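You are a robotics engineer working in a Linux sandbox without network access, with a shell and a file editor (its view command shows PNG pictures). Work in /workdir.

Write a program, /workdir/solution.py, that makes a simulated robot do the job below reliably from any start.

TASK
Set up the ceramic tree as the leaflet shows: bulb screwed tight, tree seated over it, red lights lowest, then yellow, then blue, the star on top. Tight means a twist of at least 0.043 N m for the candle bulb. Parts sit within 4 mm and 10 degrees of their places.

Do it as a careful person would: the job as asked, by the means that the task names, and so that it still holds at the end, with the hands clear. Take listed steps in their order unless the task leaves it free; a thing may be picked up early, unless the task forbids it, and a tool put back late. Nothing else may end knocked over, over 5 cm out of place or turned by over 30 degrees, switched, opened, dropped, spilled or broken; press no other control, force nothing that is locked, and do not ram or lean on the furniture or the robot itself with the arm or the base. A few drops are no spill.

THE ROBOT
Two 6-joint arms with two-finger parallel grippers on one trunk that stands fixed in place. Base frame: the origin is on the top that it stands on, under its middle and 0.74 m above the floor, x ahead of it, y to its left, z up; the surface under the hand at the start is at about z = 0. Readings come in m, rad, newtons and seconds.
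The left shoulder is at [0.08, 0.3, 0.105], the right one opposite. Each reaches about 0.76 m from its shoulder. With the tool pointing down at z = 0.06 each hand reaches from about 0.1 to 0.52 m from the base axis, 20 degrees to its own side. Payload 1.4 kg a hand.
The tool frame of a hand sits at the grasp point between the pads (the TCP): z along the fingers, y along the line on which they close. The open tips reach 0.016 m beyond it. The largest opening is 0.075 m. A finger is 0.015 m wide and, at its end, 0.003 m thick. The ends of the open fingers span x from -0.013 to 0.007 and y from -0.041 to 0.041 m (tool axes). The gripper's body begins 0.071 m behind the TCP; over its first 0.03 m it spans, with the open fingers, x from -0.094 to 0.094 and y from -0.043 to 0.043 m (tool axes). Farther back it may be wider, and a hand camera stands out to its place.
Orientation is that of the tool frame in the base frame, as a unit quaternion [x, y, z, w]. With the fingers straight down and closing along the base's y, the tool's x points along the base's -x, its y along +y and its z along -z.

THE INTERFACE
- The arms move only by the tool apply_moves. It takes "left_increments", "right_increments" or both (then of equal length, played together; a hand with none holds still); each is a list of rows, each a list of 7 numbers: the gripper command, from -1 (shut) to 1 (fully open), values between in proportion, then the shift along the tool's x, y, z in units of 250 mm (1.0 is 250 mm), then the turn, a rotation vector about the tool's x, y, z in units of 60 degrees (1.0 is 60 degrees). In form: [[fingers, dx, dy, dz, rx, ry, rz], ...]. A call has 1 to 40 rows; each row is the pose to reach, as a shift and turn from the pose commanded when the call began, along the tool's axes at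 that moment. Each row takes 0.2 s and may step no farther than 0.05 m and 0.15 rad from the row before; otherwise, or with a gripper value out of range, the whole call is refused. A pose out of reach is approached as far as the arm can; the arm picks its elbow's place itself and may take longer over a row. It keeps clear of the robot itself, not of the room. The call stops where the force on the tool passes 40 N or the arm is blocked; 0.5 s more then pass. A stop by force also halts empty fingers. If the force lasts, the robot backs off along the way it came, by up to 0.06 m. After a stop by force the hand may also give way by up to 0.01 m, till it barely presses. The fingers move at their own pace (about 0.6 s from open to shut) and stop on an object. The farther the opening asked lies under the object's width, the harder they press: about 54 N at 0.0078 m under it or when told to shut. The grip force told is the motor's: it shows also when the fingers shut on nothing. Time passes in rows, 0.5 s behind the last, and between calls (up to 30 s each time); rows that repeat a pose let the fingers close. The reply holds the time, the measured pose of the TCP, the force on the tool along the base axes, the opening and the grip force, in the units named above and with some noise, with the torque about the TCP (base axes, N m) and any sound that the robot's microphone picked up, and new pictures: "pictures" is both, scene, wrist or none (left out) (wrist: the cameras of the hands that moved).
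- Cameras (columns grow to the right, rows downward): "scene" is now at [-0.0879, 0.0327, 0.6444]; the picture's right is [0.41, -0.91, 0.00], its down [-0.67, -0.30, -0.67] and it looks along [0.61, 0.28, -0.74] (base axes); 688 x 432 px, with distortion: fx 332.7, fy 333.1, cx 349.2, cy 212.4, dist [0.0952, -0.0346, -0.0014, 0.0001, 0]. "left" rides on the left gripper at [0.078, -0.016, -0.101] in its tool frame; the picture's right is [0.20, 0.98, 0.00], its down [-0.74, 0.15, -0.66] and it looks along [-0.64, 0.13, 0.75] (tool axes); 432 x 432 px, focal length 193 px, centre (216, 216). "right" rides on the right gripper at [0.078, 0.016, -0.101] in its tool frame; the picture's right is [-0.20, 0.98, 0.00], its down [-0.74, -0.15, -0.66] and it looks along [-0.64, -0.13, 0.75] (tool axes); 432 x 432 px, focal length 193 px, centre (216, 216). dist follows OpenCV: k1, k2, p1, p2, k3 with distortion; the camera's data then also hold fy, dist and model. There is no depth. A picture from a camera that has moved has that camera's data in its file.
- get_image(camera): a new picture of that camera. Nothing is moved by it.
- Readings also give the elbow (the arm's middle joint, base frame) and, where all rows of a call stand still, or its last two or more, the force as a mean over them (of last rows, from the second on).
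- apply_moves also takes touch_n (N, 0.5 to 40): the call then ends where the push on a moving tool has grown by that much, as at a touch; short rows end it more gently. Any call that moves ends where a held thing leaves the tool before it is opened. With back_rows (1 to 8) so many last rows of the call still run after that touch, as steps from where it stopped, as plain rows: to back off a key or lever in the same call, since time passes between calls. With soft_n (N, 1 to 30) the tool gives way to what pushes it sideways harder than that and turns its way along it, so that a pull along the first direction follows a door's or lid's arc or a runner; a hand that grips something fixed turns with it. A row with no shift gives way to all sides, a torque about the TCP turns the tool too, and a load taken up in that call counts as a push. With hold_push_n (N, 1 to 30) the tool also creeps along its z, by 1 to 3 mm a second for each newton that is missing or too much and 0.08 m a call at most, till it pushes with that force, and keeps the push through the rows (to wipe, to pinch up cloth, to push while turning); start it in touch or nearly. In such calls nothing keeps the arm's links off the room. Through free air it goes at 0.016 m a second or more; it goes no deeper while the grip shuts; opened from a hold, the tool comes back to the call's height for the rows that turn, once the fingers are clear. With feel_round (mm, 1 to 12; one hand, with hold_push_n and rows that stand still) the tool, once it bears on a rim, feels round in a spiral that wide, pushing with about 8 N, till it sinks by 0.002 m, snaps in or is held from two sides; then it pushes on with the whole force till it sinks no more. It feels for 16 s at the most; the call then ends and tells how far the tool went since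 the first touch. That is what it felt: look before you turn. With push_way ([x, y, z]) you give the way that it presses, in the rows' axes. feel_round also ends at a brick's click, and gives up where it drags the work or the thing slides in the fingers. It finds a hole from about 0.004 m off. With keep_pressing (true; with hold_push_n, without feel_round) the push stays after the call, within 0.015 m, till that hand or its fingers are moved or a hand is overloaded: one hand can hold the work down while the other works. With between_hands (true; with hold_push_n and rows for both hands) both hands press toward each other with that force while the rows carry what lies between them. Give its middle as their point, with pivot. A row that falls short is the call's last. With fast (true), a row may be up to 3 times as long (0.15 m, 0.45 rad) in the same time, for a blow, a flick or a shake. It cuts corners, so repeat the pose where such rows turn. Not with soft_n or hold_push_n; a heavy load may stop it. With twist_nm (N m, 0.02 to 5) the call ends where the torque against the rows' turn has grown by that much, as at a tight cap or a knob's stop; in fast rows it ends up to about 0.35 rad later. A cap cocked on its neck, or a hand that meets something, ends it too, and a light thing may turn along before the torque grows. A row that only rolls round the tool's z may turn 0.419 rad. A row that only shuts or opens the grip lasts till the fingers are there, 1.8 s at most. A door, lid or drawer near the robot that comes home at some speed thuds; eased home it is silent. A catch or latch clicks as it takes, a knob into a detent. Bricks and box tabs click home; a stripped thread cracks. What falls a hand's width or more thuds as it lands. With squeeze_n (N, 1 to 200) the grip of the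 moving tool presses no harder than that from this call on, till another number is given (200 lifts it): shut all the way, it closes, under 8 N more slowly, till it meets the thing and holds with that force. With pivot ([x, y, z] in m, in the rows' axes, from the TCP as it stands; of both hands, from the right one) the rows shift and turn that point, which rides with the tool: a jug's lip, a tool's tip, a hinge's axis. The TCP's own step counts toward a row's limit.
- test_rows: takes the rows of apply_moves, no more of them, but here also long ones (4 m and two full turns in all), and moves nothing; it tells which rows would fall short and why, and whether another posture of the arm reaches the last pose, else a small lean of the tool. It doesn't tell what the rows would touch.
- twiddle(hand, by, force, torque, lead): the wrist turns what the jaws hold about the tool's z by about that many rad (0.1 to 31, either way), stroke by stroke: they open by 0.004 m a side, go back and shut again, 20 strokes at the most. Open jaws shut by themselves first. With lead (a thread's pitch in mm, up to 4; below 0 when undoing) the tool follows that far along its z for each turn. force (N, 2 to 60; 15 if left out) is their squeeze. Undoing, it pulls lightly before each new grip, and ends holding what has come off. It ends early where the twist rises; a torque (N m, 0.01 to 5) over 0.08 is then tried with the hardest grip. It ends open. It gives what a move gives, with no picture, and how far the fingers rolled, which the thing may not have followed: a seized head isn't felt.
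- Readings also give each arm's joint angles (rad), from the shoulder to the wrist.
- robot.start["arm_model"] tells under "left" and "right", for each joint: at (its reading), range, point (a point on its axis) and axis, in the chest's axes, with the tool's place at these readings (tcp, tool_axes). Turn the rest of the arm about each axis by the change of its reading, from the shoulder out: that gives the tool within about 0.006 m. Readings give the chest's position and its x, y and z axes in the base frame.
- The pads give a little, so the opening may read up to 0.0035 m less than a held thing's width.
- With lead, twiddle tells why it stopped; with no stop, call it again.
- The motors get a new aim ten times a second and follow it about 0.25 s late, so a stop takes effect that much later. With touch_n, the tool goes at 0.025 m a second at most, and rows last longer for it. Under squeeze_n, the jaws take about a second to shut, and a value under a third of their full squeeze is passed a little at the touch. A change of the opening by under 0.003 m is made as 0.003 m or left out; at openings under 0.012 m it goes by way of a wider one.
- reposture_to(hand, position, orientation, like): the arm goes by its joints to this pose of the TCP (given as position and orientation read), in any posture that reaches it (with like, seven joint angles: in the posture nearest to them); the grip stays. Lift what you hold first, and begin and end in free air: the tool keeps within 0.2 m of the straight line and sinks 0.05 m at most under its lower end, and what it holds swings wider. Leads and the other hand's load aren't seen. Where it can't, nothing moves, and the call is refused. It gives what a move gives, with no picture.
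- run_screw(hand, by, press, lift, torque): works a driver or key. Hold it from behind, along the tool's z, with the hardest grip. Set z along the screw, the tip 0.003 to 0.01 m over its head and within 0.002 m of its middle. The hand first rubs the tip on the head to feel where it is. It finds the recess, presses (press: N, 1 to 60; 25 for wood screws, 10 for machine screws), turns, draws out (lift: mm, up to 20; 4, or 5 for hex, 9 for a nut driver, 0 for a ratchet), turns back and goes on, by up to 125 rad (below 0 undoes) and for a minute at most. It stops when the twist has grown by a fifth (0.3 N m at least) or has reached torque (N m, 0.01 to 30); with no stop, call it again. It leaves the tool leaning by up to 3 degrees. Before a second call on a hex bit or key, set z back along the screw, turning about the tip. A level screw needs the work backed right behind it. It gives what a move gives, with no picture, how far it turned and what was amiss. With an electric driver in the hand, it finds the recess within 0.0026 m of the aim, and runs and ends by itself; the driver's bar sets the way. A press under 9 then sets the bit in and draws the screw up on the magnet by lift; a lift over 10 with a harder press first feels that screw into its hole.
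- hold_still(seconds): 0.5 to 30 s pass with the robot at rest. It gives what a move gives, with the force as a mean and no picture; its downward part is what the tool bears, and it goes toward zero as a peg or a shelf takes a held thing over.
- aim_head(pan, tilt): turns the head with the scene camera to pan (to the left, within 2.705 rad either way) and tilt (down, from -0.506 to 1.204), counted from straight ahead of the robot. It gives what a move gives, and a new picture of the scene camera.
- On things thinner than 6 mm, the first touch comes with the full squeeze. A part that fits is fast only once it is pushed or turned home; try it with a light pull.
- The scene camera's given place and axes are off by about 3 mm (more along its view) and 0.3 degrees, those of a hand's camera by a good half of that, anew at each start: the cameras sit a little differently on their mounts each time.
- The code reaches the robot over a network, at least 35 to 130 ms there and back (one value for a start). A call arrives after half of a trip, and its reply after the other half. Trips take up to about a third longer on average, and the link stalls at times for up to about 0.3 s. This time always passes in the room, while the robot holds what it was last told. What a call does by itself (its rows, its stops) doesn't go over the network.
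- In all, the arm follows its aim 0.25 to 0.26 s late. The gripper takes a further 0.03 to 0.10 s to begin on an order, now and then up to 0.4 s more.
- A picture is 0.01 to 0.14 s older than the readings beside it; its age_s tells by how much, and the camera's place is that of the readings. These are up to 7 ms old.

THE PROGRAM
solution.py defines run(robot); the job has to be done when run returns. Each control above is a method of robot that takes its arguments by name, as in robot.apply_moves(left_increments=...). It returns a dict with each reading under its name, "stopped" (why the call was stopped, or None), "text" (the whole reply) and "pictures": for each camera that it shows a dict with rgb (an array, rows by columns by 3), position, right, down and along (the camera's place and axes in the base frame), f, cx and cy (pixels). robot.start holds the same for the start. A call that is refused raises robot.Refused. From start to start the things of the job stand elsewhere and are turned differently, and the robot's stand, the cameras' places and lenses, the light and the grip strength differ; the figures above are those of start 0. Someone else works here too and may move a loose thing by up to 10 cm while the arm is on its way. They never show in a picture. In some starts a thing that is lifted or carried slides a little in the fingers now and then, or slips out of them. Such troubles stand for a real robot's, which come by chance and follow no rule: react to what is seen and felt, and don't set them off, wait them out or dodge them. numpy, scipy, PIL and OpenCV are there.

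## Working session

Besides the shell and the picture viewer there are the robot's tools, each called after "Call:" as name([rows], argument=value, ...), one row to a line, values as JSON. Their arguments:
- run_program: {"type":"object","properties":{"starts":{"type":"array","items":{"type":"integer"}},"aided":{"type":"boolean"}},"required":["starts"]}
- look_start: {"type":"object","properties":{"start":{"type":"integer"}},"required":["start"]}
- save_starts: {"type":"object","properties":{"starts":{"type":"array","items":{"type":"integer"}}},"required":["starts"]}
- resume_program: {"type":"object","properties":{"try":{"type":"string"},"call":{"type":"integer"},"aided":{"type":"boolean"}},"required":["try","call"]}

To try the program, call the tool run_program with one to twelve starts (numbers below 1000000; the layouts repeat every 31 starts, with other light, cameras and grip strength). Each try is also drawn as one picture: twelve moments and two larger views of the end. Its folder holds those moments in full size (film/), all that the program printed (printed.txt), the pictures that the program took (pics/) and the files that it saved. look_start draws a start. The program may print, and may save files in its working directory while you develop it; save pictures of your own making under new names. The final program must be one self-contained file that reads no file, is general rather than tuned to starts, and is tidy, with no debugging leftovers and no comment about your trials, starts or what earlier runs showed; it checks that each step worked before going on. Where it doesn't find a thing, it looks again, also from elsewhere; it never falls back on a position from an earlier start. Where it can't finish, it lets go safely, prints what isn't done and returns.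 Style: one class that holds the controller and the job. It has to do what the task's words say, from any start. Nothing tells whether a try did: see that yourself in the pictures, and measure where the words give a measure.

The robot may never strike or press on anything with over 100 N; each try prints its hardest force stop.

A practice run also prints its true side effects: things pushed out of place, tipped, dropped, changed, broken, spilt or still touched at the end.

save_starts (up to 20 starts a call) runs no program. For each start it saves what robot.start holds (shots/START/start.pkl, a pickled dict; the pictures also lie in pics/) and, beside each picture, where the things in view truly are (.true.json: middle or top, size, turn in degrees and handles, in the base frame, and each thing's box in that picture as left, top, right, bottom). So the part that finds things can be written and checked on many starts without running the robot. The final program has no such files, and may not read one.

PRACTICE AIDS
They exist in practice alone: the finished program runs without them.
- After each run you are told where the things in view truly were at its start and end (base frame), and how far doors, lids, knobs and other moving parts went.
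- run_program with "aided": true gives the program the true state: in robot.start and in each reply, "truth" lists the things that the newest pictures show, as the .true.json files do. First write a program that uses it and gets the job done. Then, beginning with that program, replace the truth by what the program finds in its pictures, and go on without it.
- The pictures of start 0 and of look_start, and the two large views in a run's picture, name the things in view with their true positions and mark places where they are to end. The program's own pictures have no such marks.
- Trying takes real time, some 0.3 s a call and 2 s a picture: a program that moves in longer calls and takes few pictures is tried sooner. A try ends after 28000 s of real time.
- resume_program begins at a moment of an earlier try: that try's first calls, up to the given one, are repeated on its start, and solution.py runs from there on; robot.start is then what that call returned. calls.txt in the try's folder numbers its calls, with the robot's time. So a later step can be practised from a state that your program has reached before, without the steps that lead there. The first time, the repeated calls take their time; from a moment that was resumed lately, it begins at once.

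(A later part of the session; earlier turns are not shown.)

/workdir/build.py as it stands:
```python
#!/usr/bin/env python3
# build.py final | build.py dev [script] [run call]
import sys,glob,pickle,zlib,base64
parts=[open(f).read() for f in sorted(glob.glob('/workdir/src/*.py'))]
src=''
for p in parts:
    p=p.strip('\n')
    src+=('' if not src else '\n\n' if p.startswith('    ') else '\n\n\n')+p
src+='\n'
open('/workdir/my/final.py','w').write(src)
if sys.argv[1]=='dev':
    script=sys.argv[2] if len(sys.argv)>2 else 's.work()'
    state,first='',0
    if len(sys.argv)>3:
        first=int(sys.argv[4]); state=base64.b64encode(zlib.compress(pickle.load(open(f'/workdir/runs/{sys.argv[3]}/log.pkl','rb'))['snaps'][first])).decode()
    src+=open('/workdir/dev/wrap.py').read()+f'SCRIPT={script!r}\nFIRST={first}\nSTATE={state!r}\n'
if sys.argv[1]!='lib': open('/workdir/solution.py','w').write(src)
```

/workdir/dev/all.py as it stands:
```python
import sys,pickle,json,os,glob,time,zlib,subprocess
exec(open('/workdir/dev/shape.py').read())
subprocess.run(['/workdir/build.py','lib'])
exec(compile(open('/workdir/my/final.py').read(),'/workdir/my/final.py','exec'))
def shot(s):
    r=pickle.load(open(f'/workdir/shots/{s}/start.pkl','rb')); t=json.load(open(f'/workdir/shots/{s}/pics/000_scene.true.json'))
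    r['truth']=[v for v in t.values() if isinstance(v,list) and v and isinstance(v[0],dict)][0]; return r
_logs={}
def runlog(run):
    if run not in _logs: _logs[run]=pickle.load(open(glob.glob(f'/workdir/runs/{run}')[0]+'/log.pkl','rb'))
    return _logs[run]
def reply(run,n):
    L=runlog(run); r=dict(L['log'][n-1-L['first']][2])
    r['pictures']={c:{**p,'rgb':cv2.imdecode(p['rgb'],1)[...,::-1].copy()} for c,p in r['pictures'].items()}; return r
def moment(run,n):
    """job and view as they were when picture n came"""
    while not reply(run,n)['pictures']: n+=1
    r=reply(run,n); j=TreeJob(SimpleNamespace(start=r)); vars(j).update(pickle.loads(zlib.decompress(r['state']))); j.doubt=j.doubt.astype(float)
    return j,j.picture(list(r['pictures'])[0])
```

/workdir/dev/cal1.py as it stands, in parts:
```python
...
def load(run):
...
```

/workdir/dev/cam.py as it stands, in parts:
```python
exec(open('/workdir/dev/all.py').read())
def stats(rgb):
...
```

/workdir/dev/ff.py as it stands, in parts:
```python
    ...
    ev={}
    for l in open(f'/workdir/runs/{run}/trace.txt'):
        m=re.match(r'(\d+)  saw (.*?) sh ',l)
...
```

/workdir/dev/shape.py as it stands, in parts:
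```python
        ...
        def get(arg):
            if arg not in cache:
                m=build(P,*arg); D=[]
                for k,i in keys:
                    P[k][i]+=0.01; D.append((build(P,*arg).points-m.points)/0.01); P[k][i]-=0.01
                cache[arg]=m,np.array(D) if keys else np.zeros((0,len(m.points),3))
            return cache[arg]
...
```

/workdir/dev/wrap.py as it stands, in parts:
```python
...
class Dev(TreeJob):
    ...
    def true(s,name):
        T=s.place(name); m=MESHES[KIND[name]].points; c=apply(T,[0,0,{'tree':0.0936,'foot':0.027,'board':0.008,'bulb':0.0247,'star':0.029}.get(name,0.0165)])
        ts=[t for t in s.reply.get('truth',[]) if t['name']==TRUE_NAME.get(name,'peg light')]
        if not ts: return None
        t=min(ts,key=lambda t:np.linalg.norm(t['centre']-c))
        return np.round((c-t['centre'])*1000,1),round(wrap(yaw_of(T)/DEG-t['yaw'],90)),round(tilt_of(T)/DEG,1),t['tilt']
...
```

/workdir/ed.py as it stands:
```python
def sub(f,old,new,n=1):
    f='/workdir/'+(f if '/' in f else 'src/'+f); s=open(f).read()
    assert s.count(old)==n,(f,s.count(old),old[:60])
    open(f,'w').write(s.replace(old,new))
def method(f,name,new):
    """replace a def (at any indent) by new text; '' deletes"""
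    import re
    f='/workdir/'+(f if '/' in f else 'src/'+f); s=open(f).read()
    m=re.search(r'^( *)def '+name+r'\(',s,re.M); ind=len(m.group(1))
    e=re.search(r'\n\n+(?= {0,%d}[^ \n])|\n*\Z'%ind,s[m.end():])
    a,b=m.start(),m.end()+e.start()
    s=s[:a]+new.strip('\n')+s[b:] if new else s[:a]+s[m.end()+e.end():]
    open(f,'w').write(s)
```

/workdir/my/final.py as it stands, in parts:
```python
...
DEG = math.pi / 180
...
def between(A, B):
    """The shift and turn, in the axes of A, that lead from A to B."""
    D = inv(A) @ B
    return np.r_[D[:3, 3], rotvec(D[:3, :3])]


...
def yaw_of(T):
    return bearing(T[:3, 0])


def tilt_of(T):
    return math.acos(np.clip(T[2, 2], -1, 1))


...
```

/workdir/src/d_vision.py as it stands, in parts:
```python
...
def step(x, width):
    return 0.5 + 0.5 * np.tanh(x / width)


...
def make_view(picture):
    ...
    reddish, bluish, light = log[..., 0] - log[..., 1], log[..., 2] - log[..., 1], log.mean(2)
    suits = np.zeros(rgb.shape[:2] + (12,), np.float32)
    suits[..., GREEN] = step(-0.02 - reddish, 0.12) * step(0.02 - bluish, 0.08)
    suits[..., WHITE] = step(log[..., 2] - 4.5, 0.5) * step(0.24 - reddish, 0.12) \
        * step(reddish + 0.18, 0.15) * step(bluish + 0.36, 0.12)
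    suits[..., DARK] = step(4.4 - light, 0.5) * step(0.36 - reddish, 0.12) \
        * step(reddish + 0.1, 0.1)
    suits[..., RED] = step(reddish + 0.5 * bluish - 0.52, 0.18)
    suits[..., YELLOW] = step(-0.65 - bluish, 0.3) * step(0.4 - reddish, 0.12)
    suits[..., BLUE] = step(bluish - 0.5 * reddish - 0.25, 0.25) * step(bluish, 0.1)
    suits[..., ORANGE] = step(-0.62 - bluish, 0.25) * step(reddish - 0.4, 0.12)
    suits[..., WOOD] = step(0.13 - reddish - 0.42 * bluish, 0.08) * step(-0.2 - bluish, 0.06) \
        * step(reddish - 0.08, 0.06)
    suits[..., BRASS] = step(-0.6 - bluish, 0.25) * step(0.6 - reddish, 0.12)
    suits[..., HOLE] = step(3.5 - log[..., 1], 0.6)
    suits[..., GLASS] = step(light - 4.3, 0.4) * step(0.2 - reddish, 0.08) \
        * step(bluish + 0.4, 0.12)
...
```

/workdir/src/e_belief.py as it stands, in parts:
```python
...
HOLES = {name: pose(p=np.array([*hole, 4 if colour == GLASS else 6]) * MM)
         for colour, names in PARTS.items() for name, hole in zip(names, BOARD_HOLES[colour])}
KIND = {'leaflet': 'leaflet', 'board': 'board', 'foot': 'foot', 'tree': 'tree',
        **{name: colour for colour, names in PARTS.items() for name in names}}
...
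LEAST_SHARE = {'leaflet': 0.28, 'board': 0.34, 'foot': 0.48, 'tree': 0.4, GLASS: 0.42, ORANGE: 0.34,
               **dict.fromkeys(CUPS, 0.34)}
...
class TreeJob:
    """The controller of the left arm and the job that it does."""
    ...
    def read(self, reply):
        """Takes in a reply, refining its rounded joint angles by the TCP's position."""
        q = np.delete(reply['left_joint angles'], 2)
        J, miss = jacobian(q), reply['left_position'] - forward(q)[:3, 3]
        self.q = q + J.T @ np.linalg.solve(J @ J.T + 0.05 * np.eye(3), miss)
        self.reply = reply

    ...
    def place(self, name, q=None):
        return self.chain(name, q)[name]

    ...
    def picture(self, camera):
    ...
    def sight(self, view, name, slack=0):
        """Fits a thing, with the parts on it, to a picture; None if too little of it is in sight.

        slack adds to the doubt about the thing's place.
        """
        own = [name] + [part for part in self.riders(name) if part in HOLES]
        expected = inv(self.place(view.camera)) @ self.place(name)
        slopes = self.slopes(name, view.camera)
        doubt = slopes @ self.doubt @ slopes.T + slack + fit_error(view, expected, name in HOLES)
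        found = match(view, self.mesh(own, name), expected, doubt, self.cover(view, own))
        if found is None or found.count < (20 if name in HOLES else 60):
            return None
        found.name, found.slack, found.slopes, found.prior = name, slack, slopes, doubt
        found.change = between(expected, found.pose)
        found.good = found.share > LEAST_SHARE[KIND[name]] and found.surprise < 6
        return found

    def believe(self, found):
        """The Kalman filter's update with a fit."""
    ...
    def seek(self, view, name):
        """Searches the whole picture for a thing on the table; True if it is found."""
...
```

```bash
cd /workdir && cat > dev/stress.py <<'EOF'
exec(open('/workdir/dev/all.py').read())
rng=np.random.default_rng(0)
def sat(a,k): g=a.mean(2,keepdims=True); return g+(a-g)*k
P={'none':lambda a:a,'blur1':lambda a:cv2.GaussianBlur(a,None,1.0),'blur1.6':lambda a:cv2.GaussianBlur(a,None,1.6),'noise6':lambda a:a+rng.normal(0,6,a.shape),
   'dark.45':lambda a:a*.45+rng.normal(0,2,a.shape),'bright1.5':lambda a:a*1.5,'blue':lambda a:a*[.85,1,1.15],'green':lambda a:a*[1,1.15,1],'sat.7':lambda a:sat(a,.7),'sat1.3':lambda a:sat(a,1.3),
   'gam.7':lambda a:255*(a/255)**.7,'gam1.4':lambda a:255*(a/255)**1.4}
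if 'P' in os.environ: P={k:P[k] for k in ['none']+os.environ['P'].split()}
res={}
for run in sys.argv[1:]:
    L=runlog(run); ns=[i+1 for i,(c,k,r) in enumerate(L['log']) if 'left' in r['pictures']]
    tr={}
    for l in open(f'/workdir/runs/{run}/trace.txt'):
        w=l.split()
        if len(w)>2 and w[1]=='saw': tr.setdefault(int(w[0]),[]).append(' '.join(w[2:w.index('sh')]))
        if 'BAD' in w and 'slack' not in w: tr.setdefault(int(w[0]),[]).append(' '.join(w[3:w.index('BAD')]))
    for n in ns[2::3]:
        r=reply(run,n); st=zlib.decompress(r['state']); base={}
        for pn,p in P.items():
            pic={**r['pictures']['left'],'rgb':p(r['pictures']['left']['rgb'].astype(np.float32)).clip(0,255).astype(np.uint8)}
            j=TreeJob(SimpleNamespace(start={**r,'pictures':{'left':pic}})); vars(j).update(pickle.loads(st)); j.doubt=j.doubt.astype(float); j.setbacks=0; v=j.picture('left')
            for name in tr.get(n,[]):
                f=j.sight(v,name)
                if not f: continue
                if pn=='none': base[name]=f.pose
                if name in base: res.setdefault(pn,{}).setdefault(name.split()[0]+('*' if j.parent[name]=='tool' and name in HOLES else ''),[]).append((f.share,np.linalg.norm(between(base[name],f.pose)[:3])*1000))
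                if f.good: j.believe(f)
    _logs.clear()
for pn,d in res.items(): print(pn.ljust(9),*['%s %.2f/%.2f/%.1f'%(k[:3]+k[-1:].strip('a-zwedtbr'),np.min(np.array(x)[:,0]),np.median(np.array(x)[:,0]),np.percentile(np.array(x)[:,1],90)) for k,x in sorted(d.items()) if k[-1]=='*' or k in('tree','foot','board','bulb')])
EOF
(python3 dev/stress.py 023_start57 > /tmp/s1 & sleep 2; python3 dev/stress.py 023_start51 >/tmp/s2; wait); cat /tmp/s1 /tmp/s2
```

```text
none      boa 0.65/0.79/0.0 bul 0.89/0.91/0.0 bul* 0.87/0.87/0.0 foo 0.77/0.80/0.0 red* 0.68/0.84/0.0 tre 0.49/0.62/0.0 yel* 0.68/0.76/0.0
blur1     boa 0.61/0.73/0.2 bul 0.84/0.86/0.9 bul* 0.83/0.83/0.3 foo 0.72/0.75/0.1 red* 0.46/0.82/1.2 tre 0.41/0.57/1.4 yel* 0.68/0.74/1.3
blur1.6   boa 0.56/0.67/0.2 bul 0.71/0.79/2.0 bul* 0.76/0.76/1.0 foo 0.66/0.69/0.3 red* 0.46/0.74/1.6 tre 0.38/0.53/1.7 yel* 0.62/0.75/1.8
noise6    boa 0.70/0.78/0.2 bul 0.89/0.91/0.2 bul* 0.89/0.89/0.0 foo 0.80/0.81/0.1 red* 0.66/0.82/0.8 tre 0.55/0.64/0.5 yel* 0.64/0.75/3.0
dark.45   boa 0.68/0.79/0.2 bul 0.89/0.90/0.2 bul* 0.90/0.90/0.1 foo 0.78/0.81/0.0 red* 0.64/0.84/1.1 tre 0.51/0.64/0.5 yel* 0.67/0.73/1.3
bright1.5 boa 0.57/0.73/0.8 bul 0.89/0.91/0.7 bul* 0.87/0.87/0.1 foo 0.45/0.57/0.8 red* 0.71/0.84/1.1 tre 0.49/0.64/1.6 yel* 0.72/0.77/1.9
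blue      boa 0.66/0.79/0.1 bul 0.89/0.91/0.2 bul* 0.87/0.87/0.0 foo 0.77/0.80/0.0 red* 0.69/0.84/0.5 tre 0.49/0.63/0.4 yel* 0.68/0.77/1.8
green     boa 0.65/0.80/0.1 bul 0.89/0.91/0.2 bul* 0.87/0.87/0.0 foo 0.77/0.80/0.0 red* 0.68/0.85/0.4 tre 0.47/0.63/0.4 yel* 0.70/0.74/1.1
sat.7     boa 0.66/0.77/0.3 bul 0.88/0.91/0.2 bul* 0.86/0.86/0.1 foo 0.76/0.79/0.1 red* 0.67/0.81/0.6 tre 0.41/0.60/0.7 yel* 0.65/0.73/1.9
sat1.3    boa 0.64/0.79/0.2 bul 0.89/0.90/0.3 bul* 0.86/0.86/0.0 foo 0.76/0.81/0.0 red* 0.69/0.85/0.7 tre 0.52/0.63/0.6 yel* 0.54/0.59/3.8
gam.7     boa 0.71/0.77/0.3 bul 0.88/0.90/0.3 bul* 0.86/0.86/0.3 foo 0.73/0.79/0.1 red* 0.70/0.85/1.4 tre 0.45/0.60/0.7 yel* 0.81/0.84/2.5
gam1.4    boa 0.60/0.74/0.2 bul 0.89/0.90/0.3 bul* 0.87/0.87/0.2 foo 0.75/0.78/0.1 red* 0.58/0.84/1.5 tre 0.50/0.63/1.0 yel* 0.37/0.46/2.5
none      blu* 0.69/0.81/0.0 boa 0.50/0.77/0.0 bul 0.83/0.85/0.0 bul* 0.87/0.88/0.0 foo 0.78/0.81/0.0 red* 0.69/0.79/0.0 sta* 0.67/0.67/0.0 tre 0.55/0.65/0.0 yel* 0.68/0.79/0.0
blur1     blu* 0.58/0.77/0.7 boa 0.44/0.73/0.2 bul 0.74/0.76/0.6 bul* 0.85/0.86/0.4 foo 0.73/0.76/0.2 red* 0.60/0.78/1.3 sta* 0.61/0.61/0.3 tre 0.49/0.61/0.4 yel* 0.54/0.71/1.1
blur1.6   blu* 0.61/0.78/1.4 boa 0.40/0.66/0.3 bul 0.71/0.71/1.3 bul* 0.80/0.80/1.7 foo 0.67/0.69/0.3 red* 0.56/0.73/1.1 sta* 0.60/0.60/0.4 tre 0.41/0.56/0.8 yel* 0.49/0.66/2.1
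noise6    blu* 0.75/0.81/1.1 boa 0.61/0.76/0.2 bul 0.84/0.85/0.6 bul* 0.84/0.85/0.5 foo 0.81/0.83/0.0 red* 0.60/0.75/1.3 sta* 0.60/0.60/0.3 tre 0.51/0.66/0.2 yel* 0.67/0.75/1.0
dark.45   blu* 0.70/0.81/0.3 boa 0.62/0.77/0.2 bul 0.83/0.87/0.2 bul* 0.88/0.88/0.3 foo 0.80/0.81/0.1 red* 0.67/0.76/0.9 sta* 0.63/0.63/0.4 tre 0.58/0.67/0.3 yel* 0.68/0.75/1.3
bright1.5 blu* 0.74/0.82/0.6 boa 0.51/0.72/0.2 bul 0.85/0.86/0.3 bul* 0.88/0.89/0.2 foo 0.69/0.77/0.1 red* 0.71/0.78/0.7 sta* 0.67/0.67/0.3 tre 0.53/0.67/0.3 yel* 0.63/0.78/0.7
blue      blu* 0.66/0.83/0.7 boa 0.54/0.77/0.1 bul 0.84/0.86/0.0 bul* 0.86/0.88/0.1 foo 0.78/0.81/0.0 red* 0.67/0.80/0.3 sta* 0.65/0.65/0.1 tre 0.55/0.66/0.2 yel* 0.69/0.80/0.4
green     blu* 0.68/0.83/0.7 boa 0.49/0.77/0.1 bul 0.83/0.85/0.3 bul* 0.86/0.88/0.1 foo 0.78/0.81/0.0 red* 0.68/0.80/0.8 sta* 0.66/0.66/0.1 tre 0.55/0.65/0.2 yel* 0.67/0.79/0.4
sat.7     blu* 0.66/0.79/0.8 boa 0.49/0.70/0.2 bul 0.82/0.83/0.2 bul* 0.87/0.88/0.3 foo 0.77/0.81/0.0 red* 0.59/0.78/0.4 sta* 0.51/0.51/0.5 tre 0.53/0.65/0.2 yel* 0.60/0.73/1.4
sat1.3    blu* 0.71/0.81/0.5 boa 0.55/0.77/0.2 bul 0.85/0.85/0.2 bul* 0.79/0.83/0.7 foo 0.77/0.80/0.1 red* 0.64/0.82/0.7 sta* 0.66/0.66/0.6 tre 0.55/0.66/0.2 yel* 0.53/0.69/1.2
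gam.7     blu* 0.68/0.83/2.2 boa 0.53/0.65/0.3 bul 0.82/0.83/0.5 bul* 0.88/0.89/0.4 foo 0.77/0.80/0.1 red* 0.65/0.78/2.1 sta* 0.65/0.65/0.1 tre 0.52/0.63/0.3 yel* 0.60/0.79/2.6
gam1.4    blu* 0.72/0.79/1.6 boa 0.48/0.75/0.2 bul 0.83/0.85/0.8 bul* 0.78/0.82/0.7 foo 0.74/0.76/0.2 red* 0.57/0.79/2.1 sta* 0.60/0.60/1.0 tre 0.53/0.66/0.3 yel* 0.42/0.60/2.2
```

```bash
cd /workdir && cat > /tmp/e4.py <<'EOF'
from ed import *
sub('d_vision.py','step(-0.65 - bluish, 0.3) * step(0.4 - reddish, 0.12)','step(-0.65 - bluish, 0.3) * step(0.12 - 0.3 * bluish - reddish, 0.12)')
sub('e_belief.py','''        found.good = found.share > LEAST_SHARE[KIND[name]] and found.surprise < 6
''','''        lenience = 0.8 if self.setbacks and found.surprise < 2 and not np.any(slack) else 1
        found.good = found.share > LEAST_SHARE[KIND[name]] * lenience and found.surprise < 6
''')
sub('e_belief.py','''        slack adds to the doubt about the thing's place.
''','''        slack adds to the doubt about the thing's place. After a setback, a fainter fit will do
        if it lies just where the thing is expected.
''')
EOF
PYTHONPATH=/workdir python3 /tmp/e4.py; P="gam1.4 sat1.3 sat.7" python3 dev/stress.py 023_start57 | sed 's/boa.*yel/yel/'; python3 - <<'EOF'
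import cv2,numpy as np,glob
fs=sorted(glob.glob('/workdir/runs/023_start50/film/*'))
a=cv2.imread('/workdir/shots/112/pics/000_scene.png'); b=cv2.resize(cv2.imread(fs[-1]),(688,432))
c=cv2.imread('/workdir/shots/112/pics/000_left.png')[::-1,::-1]; d=cv2.imread('/workdir/shots/112/pics/000_right.png')[::-1,::-1]
e=cv2.imread(sorted(glob.glob('/workdir/runs/023_start50/pics/*left.*g'))[-1])[::-1,::-1]
cv2.imwrite('/workdir/my/m.jpg',np.vstack([np.hstack([a,b]),np.hstack([c,e,d,np.zeros((432,80,3),np.uint8)])]))
EOF
python3 -c "
import json,pickle
for s in (19,50,81,112):
  r=pickle.load(open(f'/workdir/shots/{s}/start.pkl','rb')); print(r['left_position'],r['right_position'],r['right_joint angles'])
  for c in ('left','right','scene'):
    t=json.load(open(f'/workdir/shots/{s}/pics/000_{c}.true.json'))
    for v in t.values():
      if isinstance(v,list):
        for x in v:
          if isinstance(x,dict) and 'leaflet' in x.get('name',''): print(s,c,x)
print(pickle.load(open('/workdir/my/leaf.pkl','rb'))[19].round(3))"
```

```text
none      yel* 0.68/0.77/0.0
gam1.4    yel* 0.57/0.64/2.9
sat1.3    yel* 0.74/0.79/1.9
sat.7     yel* 0.36/0.58/2.4
[0.3058, 0.2972, 0.1268] [0.3977, -0.2968, 0.1204] [0.007, 0.461, 0.0, 1.281, 1.431, 1.567, 0.007]
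[0.3056, 0.2971, 0.1269] [0.3977, -0.2968, 0.1204] [0.007, 0.461, 0.0, 1.281, 1.431, 1.567, 0.007]
[0.3057, 0.2972, 0.1269] [0.398, -0.2967, 0.1204] [0.007, 0.461, 0.0, 1.279, 1.431, 1.567, 0.005]
[0.3055, 0.2971, 0.1271] [0.3977, -0.2968, 0.1205] [0.007, 0.461, 0.0, 1.281, 1.431, 1.567, 0.007]
[[-0.089  0.996 -0.002  0.472]
 [-0.996 -0.089 -0.005  0.025]
 [-0.005  0.001  1.     0.   ]
 [ 0.     0.     0.     1.   ]]
```

View /workdir/my/m.jpg

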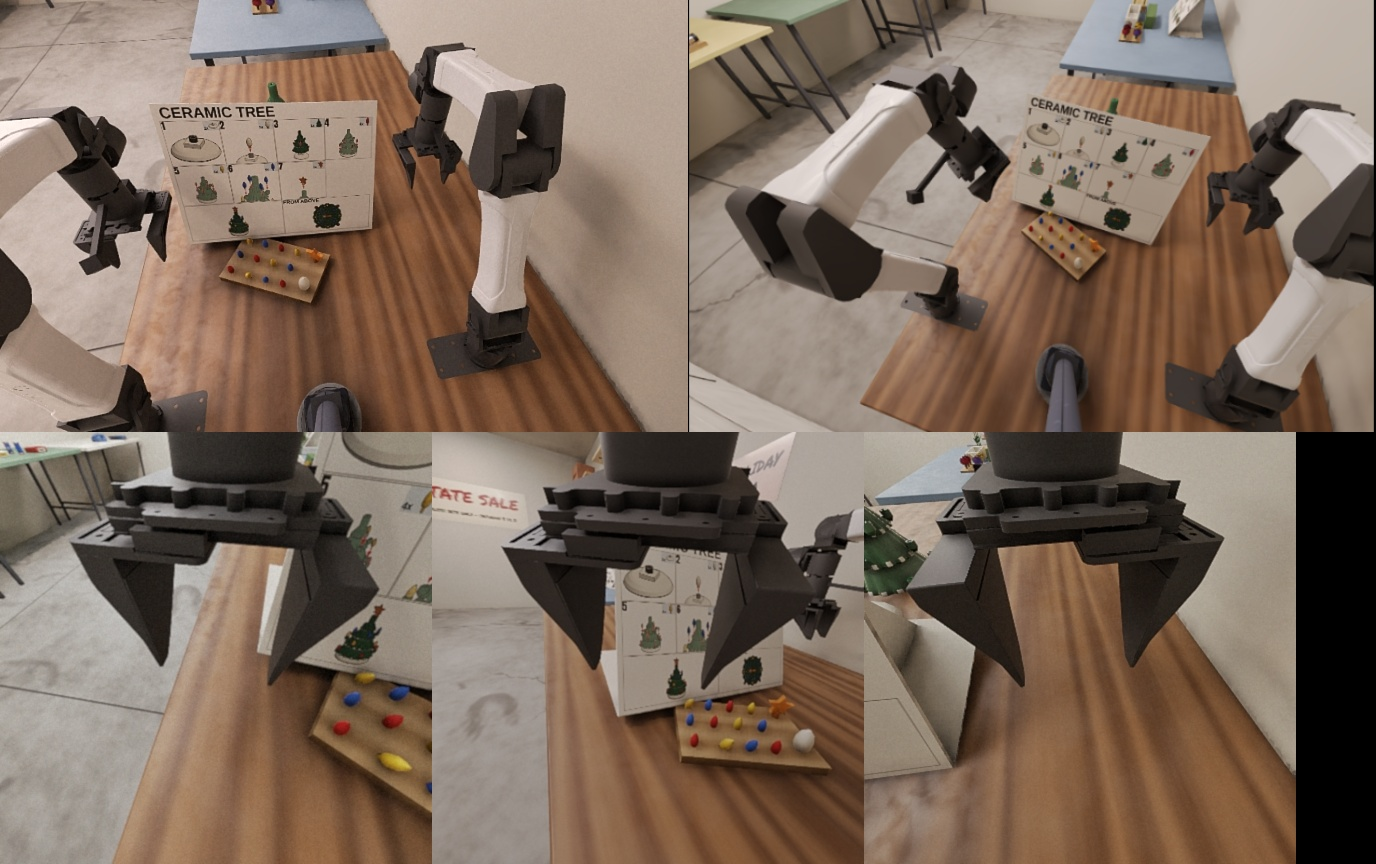

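```bash
cd /workdir && sed -i 's/step(0.12 - 0.3 \* bluish - reddish, 0.12)/step(0.47 - reddish, 0.12)/' src/d_vision.py && P="gam1.4 sat1.3 sat.7" python3 dev/stress.py 023_start57 | sed 's/boa.*yel/yel/'; cat > dev/sv.py <<'EOF'
exec(open('/workdir/dev/all.py').read())
for run in sorted(os.path.basename(p) for a in sys.argv[1:] for p in glob.glob('/workdir/runs/'+a)):
    j,v=moment(run,2); j.setbacks=0; out=[]
    for name in ('leaflet','board','foot','tree'):
        ok=j.seek(v,name); f=j.sight(v,name) if ok else None
        out.append('%s %s'%(name[0],'%.2f'%f.share if f else 'NONE'))
    T=j.place('leaflet') if 'leaflet' in j.parent else np.eye(4)
    print(run[9:],*out,(T[:3,3]*1000).round(),round(yaw_of(T)/DEG),round(tilt_of(T)/DEG,1)); _logs.clear()
EOF
python3 dev/sv.py '023_*'; ./build.py dev
```

```text
none      yel* 0.71/0.83/0.0
gam1.4    yel* 0.58/0.66/1.8
sat1.3    yel* 0.70/0.75/0.8
sat.7     yel* 0.72/0.81/0.9
31 l 0.85 b 0.82 f 0.93 t 0.82 [ 470. -211.   -1.] 169 0.2
32 l 0.78 b 0.81 f 0.94 t 0.79 [ 583. -284.   -0.] 173 0.2
33 l 0.94 b 0.81 f 0.95 t 0.76 [ 540. -202.    2.] -177 0.7
34 l 0.73 b 0.80 f 0.92 t 0.78 [ 630. -284.   -2.] 161 0.5
35 l 0.77 b 0.83 f 0.93 t 0.81 [ 686. -249.   -1.] 165 0.7
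36 l 0.79 b 0.81 f 0.91 t 0.77 [ 534. -243.   -2.] 173 0.4
37 l 0.74 b 0.73 f 0.91 t 0.74 [ 627. -278.   -2.] 169 0.5
44 l 0.91 b 0.82 f 0.90 t 0.80 [ 549. -177.    6.] -149 3.4
47 l 0.77 b 0.79 f 0.91 t 0.81 [ 664. -235.   -4.] -180 0.6
50 l 0.78 b 0.69 f NONE t NONE [481.  31.  10.] -93 5.4
51 l NONE b 0.81 f 0.90 t 0.77 [0. 0. 0.] 0 0.0
57 l 0.87 b 0.81 f 0.93 t 0.80 [ 632. -221.   -2.] -175 0.4
```

Call:
run_program(starts=[75,57,109,111,102,103,38,39,43,45], aided=true)

```text
start 75: the program ran to its end; ended at 1478 s after 804 calls; force stops 0; side effects: none; picture: runs/025_start75/film.png
truly, at the start (base frame, m): tree foot middle [0.57, 0.029, 0.027], turned -167.0 degrees; glazed tree middle [0.776, -0.023, 0.094], turned -178.0 degrees; peg light middle [0.379, 0.097, 0.022], turned -160.0 degrees; peg light middle [0.355, 0.046, 0.022], turned -160.0 degrees; peg light middle [0.331, -0.005, 0.022], turned -160.0 degrees; peg light middle [0.266, 0.056, 0.022], turned -160.0 degrees; peg light middle [0.407, 0.022, 0.022], turned -160.0 degrees; peg light middle [0.342, 0.083, 0.022], turned -160.0 degrees; peg light middle [0.318, 0.032, 0.022], turned -160.0 degrees; peg light middle [0.294, -0.019, 0.022], turned -160.0 degrees; peg light middle [0.393, 0.06, 0.022], turned -160.0 degrees; peg light middle [0.369, 0.008, 0.022], turned -160.0 degrees; peg light middle [0.304, 0.07, 0.022], turned -160.0 degrees; peg light middle [0.28, 0.018, 0.022], turned -160.0 degrees; tree star middle [0.25, -0.03, 0.035], turned -160.0 degrees; candle bulb middle [0.228, 0.031, 0.029], turned -160.0 degrees
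truly, at the end (base frame, m): tree foot middle [0.465, 0.116, 0.027], turned -4.0 degrees; glazed tree middle [0.465, 0.116, 0.122], turned -2.0 degrees; peg light middle [0.411, 0.064, 0.056], turned -72.0 degrees; peg light middle [0.519, 0.168, 0.056], turned 107.0 degrees; peg light middle [0.413, 0.171, 0.056], turned -95.0 degrees; peg light middle [0.405, 0.118, 0.101], turned -125.0 degrees; peg light middle [0.463, 0.057, 0.101], turned -34.0 degrees; peg light middle [0.467, 0.176, 0.101], turned -119.0 degrees; peg light middle [0.434, 0.149, 0.144], turned -87.0 degrees; peg light middle [0.496, 0.084, 0.144], turned -69.0 degrees; peg light middle [0.497, 0.147, 0.144], turned -163.0 degrees; peg light middle [0.432, 0.085, 0.144], turned -63.0 degrees; tree star middle [0.465, 0.116, 0.234], turned 179.0 degrees; tree leaflet middle [0.523, -0.143, 0.133], turned -140.0 degrees; peg light board middle [0.311, 0.033, 0.008], turned -160.0 degrees
The tree is set up.

calls 804 pics 243 cpu 68

start 57: the program ran to its end; ended at 1448 s after 820 calls; force stops 0; side effects: none; picture: runs/025_start57/film.png
truly, at the start (base frame, m): tree foot middle [0.566, 0.01, 0.027], turned 178.0 degrees; glazed tree middle [0.772, 0.02, 0.094], turned 165.0 degrees; peg light middle [0.396, 0.029, 0.022], turned -171.0 degrees; peg light middle [0.363, -0.017, 0.022], turned -171.0 degrees; peg light middle [0.331, -0.063, 0.022], turned -171.0 degrees; peg light middle [0.278, 0.01, 0.022], turned -171.0 degrees; peg light middle [0.409, -0.049, 0.022], turned -171.0 degrees; peg light middle [0.357, 0.023, 0.022], turned -171.0 degrees; peg light middle [0.324, -0.023, 0.022], turned -171.0 degrees; peg light middle [0.291, -0.069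, 0.022], turned -171.0 degrees; peg light middle [0.403, -0.01, 0.022], turned -171.0 degrees; peg light middle [0.37, -0.056, 0.022], turned -171.0 degrees; peg light middle [0.317, 0.016, 0.022], turned -171.0 degrees; peg light middle [0.285, -0.03, 0.022], turned -171.0 degrees; tree star middle [0.246, -0.072, 0.035], turned -171.0 degrees; candle bulb middle [0.235, -0.007, 0.029], turned -171.0 degrees
truly, at the end (base frame, m): tree foot middle [0.499, 0.126, 0.027], turned -108.0 degrees; glazed tree middle [0.499, 0.126, 0.122], turned -110.0 degrees; peg light middle [0.431, 0.095, 0.056], turned -91.0 degrees; peg light middle [0.53, 0.058, 0.056], turned -3.0 degrees; peg light middle [0.467, 0.194, 0.056], turned -165.0 degrees; peg light middle [0.442, 0.147, 0.101], turned 132.0 degrees; peg light middle [0.478, 0.07, 0.101], turned -127.0 degrees; peg light middle [0.518, 0.085, 0.144], turned -104.0 degrees; peg light middle [0.458, 0.107, 0.144], turned -97.0 degrees; peg light middle [0.539, 0.145, 0.144], turned 170.0 degrees; peg light middle [0.479, 0.167, 0.144], turned -175.0 degrees; tree star middle [0.499, 0.126, 0.234], turned 160.0 degrees; tree leaflet middle [0.636, -0.232, 0.133], turned -175.0 degrees; peg light board middle [0.318, -0.023, 0.008], turned -170.0 degrees
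6 close_in Setback: the foot is not seen where it should be.
The tree is set up.

calls 820 pics 245 cpu 66

start 109: the program ran to its end; ended at 1282 s after 711 calls; force stops 0; side effects: none; picture: runs/025_start109/film.png
truly, at the start (base frame, m): tree foot middle [0.567, 0.047, 0.027], turned -168.0 degrees; glazed tree middle [0.75, 0.086, 0.094], turned 174.0 degrees; peg light middle [0.413, -0.013, 0.022], turned 168.0 degrees; peg light middle [0.366, -0.044, 0.022], turned 168.0 degrees; peg light middle [0.319, -0.075, 0.022], turned 168.0 degrees; peg light middle [0.296, 0.011, 0.022], turned 168.0 degrees; peg light middle [0.397, -0.091, 0.022], turned 168.0 degrees; peg light middle [0.374, -0.005, 0.022], turned 168.0 degrees; peg light middle [0.327, -0.036, 0.022], turned 168.0 degrees; peg light middle [0.28, -0.067, 0.022], turned 168.0 degrees; peg light middle [0.405, -0.052, 0.022], turned 168.0 degrees; peg light middle [0.358, -0.083, 0.022], turned 168.0 degrees; peg light middle [0.335, 0.003, 0.022], turned 168.0 degrees; peg light middle [0.288, -0.028, 0.022], turned 168.0 degrees; tree star middle [0.236, -0.054, 0.035], turned 168.0 degrees; candle bulb middle [0.249, 0.01, 0.029], turned 168.0 degrees
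truly, at the end (base frame, m): tree foot middle [0.487, 0.093, 0.027], turned 58.0 degrees; glazed tree middle [0.487, 0.093, 0.122], turned 56.0 degrees; peg light middle [0.413, 0.08, 0.056], turned 173.0 degrees; peg light middle [0.473, 0.167, 0.056], turned 134.0 degrees; peg light middle [0.501, 0.019, 0.056], turned 14.0 degrees; peg light middle [0.521, 0.143, 0.101], turned 99.0 degrees; peg light middle [0.438, 0.127, 0.101], turned 174.0 degrees; peg light middle [0.454, 0.044, 0.101], turned -162.0 degrees; peg light middle [0.479, 0.138, 0.144], turned 151.0 degrees; peg light middle [0.496, 0.049, 0.144], turned -118.0 degrees; peg light middle [0.443, 0.085, 0.144], turned -130.0 degrees; tree star middle [0.487, 0.093, 0.234], turned 146.0 degrees; peg light board middle [0.32, -0.035, 0.008], turned 168.0 degrees; tree leaflet middle [0.664, -0.232, 0.133], turned -180.0 degrees
The tree is set up.

calls 711 pics 220 cpu 60

start 111: the program ran to its end; ended at 1322 s after 714 calls; force stops 0; side effects: none; picture: runs/025_start111/film.png
truly, at the start (base frame, m): tree foot middle [0.574, 0.042, 0.027], turned 179.0 degrees; glazed tree middle [0.754, 0.122, 0.094], turned 176.0 degrees; peg light middle [0.418, 0.213, 0.022], turned -167.0 degrees; peg light middle [0.388, 0.165, 0.022], turned -167.0 degrees; peg light middle [0.358, 0.117, 0.022], turned -167.0 degrees; peg light middle [0.301, 0.186, 0.022], turned -167.0 degrees; peg light middle [0.436, 0.135, 0.022], turned -167.0 degrees; peg light middle [0.379, 0.204, 0.022], turned -167.0 degrees; peg light middle [0.349, 0.156, 0.022], turned -167.0 degrees; peg light middle [0.319, 0.108, 0.022], turned -167.0 degrees; peg light middle [0.427, 0.174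, 0.022], turned -167.0 degrees; peg light middle [0.397, 0.126, 0.022], turned -167.0 degrees; peg light middle [0.34, 0.195, 0.022], turned -167.0 degrees; peg light middle [0.31, 0.147, 0.022], turned -167.0 degrees; tree star middle [0.274, 0.103, 0.035], turned -167.0 degrees; candle bulb middle [0.259, 0.166, 0.029], turned -167.0 degrees
truly, at the end (base frame, m): tree foot middle [0.433, 0.022, 0.027], turned 16.0 degrees; glazed tree middle [0.433, 0.022, 0.122], turned 14.0 degrees; peg light middle [0.497, -0.017, 0.056], turned 10.0 degrees; peg light middle [0.368, 0.061, 0.056], turned 160.0 degrees; peg light middle [0.472, 0.086, 0.056], turned 92.0 degrees; peg light middle [0.394, -0.043, 0.056], turned -27.0 degrees; peg light middle [0.419, 0.08, 0.101], turned 124.0 degrees; peg light middle [0.374, 0.007, 0.101], turned 159.0 degrees; peg light middle [0.447, -0.037, 0.101], turned 116.0 degrees; peg light middle [0.394, 0.045, 0.144], turned 93.0 degrees; peg light middle [0.471, -0.002, 0.144], turned 94.0 degrees; peg light middle [0.409, -0.017, 0.144], turned -168.0 degrees; peg light middle [0.456, 0.06, 0.144], turned 98.0 degrees; tree star middle [0.433, 0.022, 0.234], turned 104.0 degrees; peg light board middle [0.343, 0.155, 0.008], turned -167.0 degrees; tree leaflet middle [0.653, -0.234, 0.133], turned -164.0 degrees
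The tree is set up.

calls 714 pics 222 cpu 69

start 102: the program ran to its end; ended at 1479 s after 802 calls; force stops 0; side effects: none; picture: runs/025_start102/film.png
truly, at the start (base frame, m): tree foot middle [0.576, 0.068, 0.027], turned 177.0 degrees; glazed tree middle [0.777, -0.009, 0.094], turned -171.0 degrees; peg light middle [0.402, 0.115, 0.022], turned -164.0 degrees; peg light middle [0.375, 0.066, 0.022], turned -164.0 degrees; peg light middle [0.347, 0.016, 0.022], turned -164.0 degrees; peg light middle [0.287, 0.082, 0.022], turned -164.0 degrees; peg light middle [0.424, 0.038, 0.022], turned -164.0 degrees; peg light middle [0.363, 0.104, 0.022], turned -164.0 degrees; peg light middle [0.336, 0.055, 0.022], turned -164.0 degrees; peg light middle [0.309, 0.005, 0.022], turned -164.0 degrees; peg light middle [0.413, 0.077, 0.022], turned -164.0 degrees; peg light middle [0.386, 0.027, 0.022], turned -164.0 degrees; peg light middle [0.325, 0.093, 0.022], turned -164.0 degrees; peg light middle [0.298, 0.043, 0.022], turned -164.0 degrees; tree star middle [0.264, -0.003, 0.035], turned -164.0 degrees; candle bulb middle [0.246, 0.06, 0.029], turned -164.0 degrees
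truly, at the end (base frame, m): tree foot middle [0.511, 0.183, 0.027], turned -5.0 degrees; glazed tree middle [0.511, 0.183, 0.122], turned -3.0 degrees; peg light middle [0.46, 0.238, 0.056], turned -114.0 degrees; peg light middle [0.455, 0.132, 0.056], turned -74.0 degrees; peg light middle [0.508, 0.123, 0.101], turned -51.0 degrees; peg light middle [0.451, 0.185, 0.101], turned -121.0 degrees; peg light middle [0.514, 0.243, 0.101], turned -128.0 degrees; peg light middle [0.541, 0.15, 0.144], turned -94.0 degrees; peg light middle [0.478, 0.153, 0.144], turned -88.0 degrees; peg light middle [0.544, 0.214, 0.144], turned 179.0 degrees; peg light middle [0.48, 0.216, 0.144], turned -161.0 degrees; tree star middle [0.511, 0.183, 0.234], turned 177.0 degrees; tree leaflet middle [0.452, -0.17, 0.133], turned -176.0 degrees; peg light board middle [0.33, 0.054, 0.008], turned -164.0 degrees
6 close_in Setback: the foot is not seen where it should be.
The tree is set up.

calls 802 pics 242 cpu 71

start 103: the program ran to its end; ended at 1645 s after 889 calls; force stops 0; side effects: none; picture: runs/025_start103/film.png
truly, at the start (base frame, m): tree foot middle [0.584, 0.011, 0.027], turned -172.0 degrees; glazed tree middle [0.761, -0.002, 0.094], turned 176.0 degrees; peg light middle [0.409, 0.121, 0.022], turned -176.0 degrees; peg light middle [0.372, 0.079, 0.022], turned -176.0 degrees; peg light middle [0.335, 0.036, 0.022], turned -176.0 degrees; peg light middle [0.289, 0.113, 0.022], turned -176.0 degrees; peg light middle [0.414, 0.041, 0.022], turned -176.0 degrees; peg light middle [0.369, 0.118, 0.022], turned -176.0 degrees; peg light middle [0.332, 0.076, 0.022], turned -176.0 degrees; peg light middle [0.295, 0.033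, 0.022], turned -176.0 degrees; peg light middle [0.412, 0.081, 0.022], turned -176.0 degrees; peg light middle [0.375, 0.039, 0.022], turned -176.0 degrees; peg light middle [0.329, 0.116, 0.022], turned -176.0 degrees; peg light middle [0.292, 0.073, 0.022], turned -176.0 degrees; tree star middle [0.249, 0.035, 0.035], turned -176.0 degrees; candle bulb middle [0.245, 0.1, 0.029], turned -176.0 degrees
truly, at the end (base frame, m): tree foot middle [0.507, 0.174, 0.027], turned -167.0 degrees; glazed tree middle [0.507, 0.174, 0.122], turned -169.0 degrees; peg light middle [0.445, 0.217, 0.056], turned -179.0 degrees; peg light middle [0.464, 0.112, 0.056], turned -83.0 degrees; peg light middle [0.549, 0.236, 0.056], turned 154.0 degrees; peg light middle [0.447, 0.163, 0.101], turned -127.0 degrees; peg light middle [0.496, 0.233, 0.101], turned 137.0 degrees; peg light middle [0.517, 0.114, 0.101], turned 28.0 degrees; peg light middle [0.544, 0.148, 0.144], turned 86.0 degrees; peg light middle [0.532, 0.211, 0.144], turned 95.0 degrees; peg light middle [0.469, 0.2, 0.144], turned 101.0 degrees; peg light middle [0.481, 0.136, 0.144], turned -158.0 degrees; tree star middle [0.506, 0.174, 0.234], turned -169.0 degrees; tree leaflet middle [0.596, -0.305, 0.133], turned -171.0 degrees; peg light board middle [0.325, 0.077, 0.008], turned -176.0 degrees
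51 close_in Setback: a pose is out of reach.
73 close_in Setback: a pose is out of reach.
99 close_in Setback: the tree is not seen where it should be.
100 recover Setback: the arm stopped: stopped in row 13 (left hand): the arm was blocked; the commanded pose is now the measured one.
121 close_in Setback: a pose is out of reach.
The tree is set up.
so far: 1']
849 TEXT ['stops so far: 1']
850 TEXT ['stops so far: 1']
851 TEXT ['stops so far: 1']
852 TEXT ['stops so far: 1']
853 TEXT ['stops so far: 1']
854 TEXT ['stops so far: 1']
855 TEXT ['stops so far: 1']
856 TEXT ['stops so far: 1']
857 TEXT ['stops so far: 1']
858 TEXT ['stops so far: 1']
859 TEXT ['stops so far: 1']
860 TEXT ['stops so far: 1']
861 TEXT ['stops so far: 1']
862 TEXT ['stops so far: 1']
863 TEXT ['stops so far: 1']
864 TEXT ['stops so far: 1']
865 TEXT ['stops so far: 1']
866 TEXT ['stops so far: 1']
867 TEXT ['stops so far: 1']
868 TEXT ['stops so far: 1']
869 TEXT ['stops so far: 1']
870 TEXT ['stops so far: 1']
871 TEXT ['stops so far: 1']
872 TEXT ['stops so far: 1']
873 TEXT ['stops so far: 1']
874 TEXT ['stops so far: 1']
875 TEXT ['stops so far: 1']
876 TEXT ['stops so far: 1']
877 TEXT ['stops so far: 1']
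878 TEXT ['stops so far: 1']
879 TEXT ['stops so far: 1']
880 TEXT ['stops so far: 1']
881 TEXT ['stops so far: 1']
882 TEXT ['stops so far: 1']
883 TEXT ['stops so far: 1']
884 TEXT ['stops so far: 1']
885 TEXT ['stops so far: 1']
886 TEXT ['stops so far: 1']
887 TEXT ['stops so far: 1']
888 TEXT ['stops so far: 1']
889 TEXT ['stops so far: 1']
calls 889 pics 285 cpu 72

start 38: the program ran to its end; ended at 1328 s after 745 calls; force stops 0; side effects: none; picture: runs/025_start38/film.png
truly, at the start (base frame, m): tree foot middle [0.565, -0.011, 0.027], turned -167.0 degrees; glazed tree middle [0.753, -0.024, 0.094], turned -158.0 degrees; peg light middle [0.435, 0.166, 0.022], turned 180.0 degrees; peg light middle [0.395, 0.126, 0.022], turned 180.0 degrees; peg light middle [0.355, 0.086, 0.022], turned 180.0 degrees; peg light middle [0.315, 0.166, 0.022], turned 180.0 degrees; peg light middle [0.435, 0.086, 0.022], turned 180.0 degrees; peg light middle [0.395, 0.166, 0.022], turned 180.0 degrees; peg light middle [0.355, 0.126, 0.022], turned 180.0 degrees; peg light middle [0.315, 0.086, 0.022], turned 180.0 degrees; peg light middle [0.435, 0.126, 0.022], turned 180.0 degrees; peg light middle [0.395, 0.086, 0.022], turned 180.0 degrees; peg light middle [0.355, 0.166, 0.022], turned 180.0 degrees; peg light middle [0.315, 0.126, 0.022], turned 180.0 degrees; tree star middle [0.27, 0.091, 0.035], turned 180.0 degrees; candle bulb middle [0.27, 0.156, 0.029], turned 180.0 degrees
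truly, at the end (base frame, m): tree foot middle [0.415, -0.027, 0.027], turned -40.0 degrees; glazed tree middle [0.415, -0.027, 0.122], turned -38.0 degrees; peg light middle [0.34, -0.036, 0.056], turned -135.0 degrees; peg light middle [0.49, -0.019, 0.056], turned -20.0 degrees; peg light middle [0.406, 0.047, 0.056], turned -169.0 degrees; peg light middle [0.424, -0.102, 0.056], turned -55.0 degrees; peg light middle [0.367, 0.01, 0.101], turned -169.0 degrees; peg light middle [0.378, -0.075, 0.101], turned -109.0 degrees; peg light middle [0.452, 0.02, 0.101], turned 165.0 degrees; peg light middle [0.462, -0.064, 0.101], turned -117.0 degrees; peg light middle [0.41, 0.017, 0.144], turned 129.0 degrees; peg light middle [0.459, -0.022, 0.144], turned 120.0 degrees; peg light middle [0.42, -0.072, 0.144], turned -152.0 degrees; peg light middle [0.37, -0.033, 0.144], turned -141.0 degrees; tree star middle [0.415, -0.027, 0.234], turned 142.0 degrees; tree leaflet middle [0.585, -0.282, 0.133], turned -176.0 degrees
The tree is set up.

calls 745 pics 228 cpu 65

start 39: the program ran to its end; ended at 1353 s after 766 calls; force stops 0; side effects: none; picture: runs/025_start39/film.png
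truly, at the start (base frame, m): tree foot middle [0.563, -0.011, 0.027], turned -172.0 degrees; glazed tree middle [0.762, 0.0, 0.094], turned -173.0 degrees; peg light middle [0.419, 0.097, 0.022], turned -180.0 degrees; peg light middle [0.379, 0.056, 0.022], turned -180.0 degrees; peg light middle [0.339, 0.016, 0.022], turned -180.0 degrees; peg light middle [0.299, 0.096, 0.022], turned -180.0 degrees; peg light middle [0.419, 0.017, 0.022], turned -180.0 degrees; peg light middle [0.379, 0.096, 0.022], turned -180.0 degrees; peg light middle [0.339, 0.056, 0.022], turned -180.0 degrees; peg light middle [0.299, 0.016, 0.022], turned -180.0 degrees; peg light middle [0.419, 0.057, 0.022], turned -180.0 degrees; peg light middle [0.379, 0.016, 0.022], turned -180.0 degrees; peg light middle [0.339, 0.096, 0.022], turned -180.0 degrees; peg light middle [0.299, 0.056, 0.022], turned -180.0 degrees; tree star middle [0.254, 0.021, 0.035], turned -180.0 degrees; candle bulb middle [0.254, 0.086, 0.029], turned -180.0 degrees
truly, at the end (base frame, m): tree foot middle [0.52, 0.173, 0.027], turned -106.0 degrees; glazed tree middle [0.52, 0.173, 0.122], turned -108.0 degrees; peg light middle [0.453, 0.139, 0.056], turned -111.0 degrees; peg light middle [0.486, 0.24, 0.056], turned 143.0 degrees; peg light middle [0.539, 0.23, 0.101], turned 112.0 degrees; peg light middle [0.463, 0.192, 0.101], turned 116.0 degrees; peg light middle [0.502, 0.116, 0.101], turned -145.0 degrees; peg light middle [0.541, 0.133, 0.144], turned -103.0 degrees; peg light middle [0.481, 0.153, 0.144], turned -121.0 degrees; peg light middle [0.5, 0.213, 0.144], turned 166.0 degrees; tree star middle [0.521, 0.173, 0.234], turned 162.0 degrees; tree leaflet middle [0.516, -0.256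, 0.133], turned 174.0 degrees; peg light board middle [0.332, 0.056, 0.008], turned -180.0 degrees
The tree is set up.

calls 766 pics 237 cpu 61

start 43: the simulator could not run this start; take another

start 45: the program ran to its end; ended at 1423 s after 803 calls; force stops 0; side effects: none; picture: runs/025_start45/film.png
truly, at the start (base frame, m): tree foot middle [0.572, 0.062, 0.027], turned -168.0 degrees; glazed tree middle [0.757, -0.033, 0.094], turned 173.0 degrees; peg light middle [0.443, 0.041, 0.022], turned 174.0 degrees; peg light middle [0.399, 0.006, 0.022], turned 174.0 degrees; peg light middle [0.355, -0.029, 0.022], turned 174.0 degrees; peg light middle [0.324, 0.055, 0.022], turned 174.0 degrees; peg light middle [0.435, -0.038, 0.022], turned 174.0 degrees; peg light middle [0.404, 0.046, 0.022], turned 174.0 degrees; peg light middle [0.359, 0.011, 0.022], turned 174.0 degrees; peg light middle [0.315, -0.025, 0.022], turned 174.0 degrees; peg light middle [0.439, 0.002, 0.022], turned 174.0 degrees; peg light middle [0.395, -0.034, 0.022], turned 174.0 degrees; peg light middle [0.364, 0.05, 0.022], turned 174.0 degrees; peg light middle [0.32, 0.015, 0.022], turned 174.0 degrees; tree star middle [0.271, -0.015, 0.035], turned 174.0 degrees; candle bulb middle [0.278, 0.05, 0.029], turned 174.0 degrees
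truly, at the end (base frame, m): tree foot middle [0.497, 0.14, 0.027], turned -46.0 degrees; glazed tree middle [0.497, 0.14, 0.122], turned -44.0 degrees; peg light middle [0.422, 0.139, 0.056], turned 144.0 degrees; peg light middle [0.496, 0.216, 0.056], turned 122.0 degrees; peg light middle [0.498, 0.065, 0.056], turned -47.0 degrees; peg light middle [0.454, 0.182, 0.101], turned 169.0 degrees; peg light middle [0.455, 0.097, 0.101], turned 148.0 degrees; peg light middle [0.496, 0.185, 0.144], turned -158.0 degrees; peg light middle [0.497, 0.096, 0.144], turned -58.0 degrees; peg light middle [0.451, 0.14, 0.144], turned -67.0 degrees; tree star middle [0.497, 0.141, 0.234], turned 136.0 degrees; tree leaflet middle [0.579, -0.275, 0.133], turned -172.0 degrees; peg light board middle [0.353, 0.013, 0.008], turned 174.0 degrees
The tree is set up.

calls 803 pics 242 cpu 68
```

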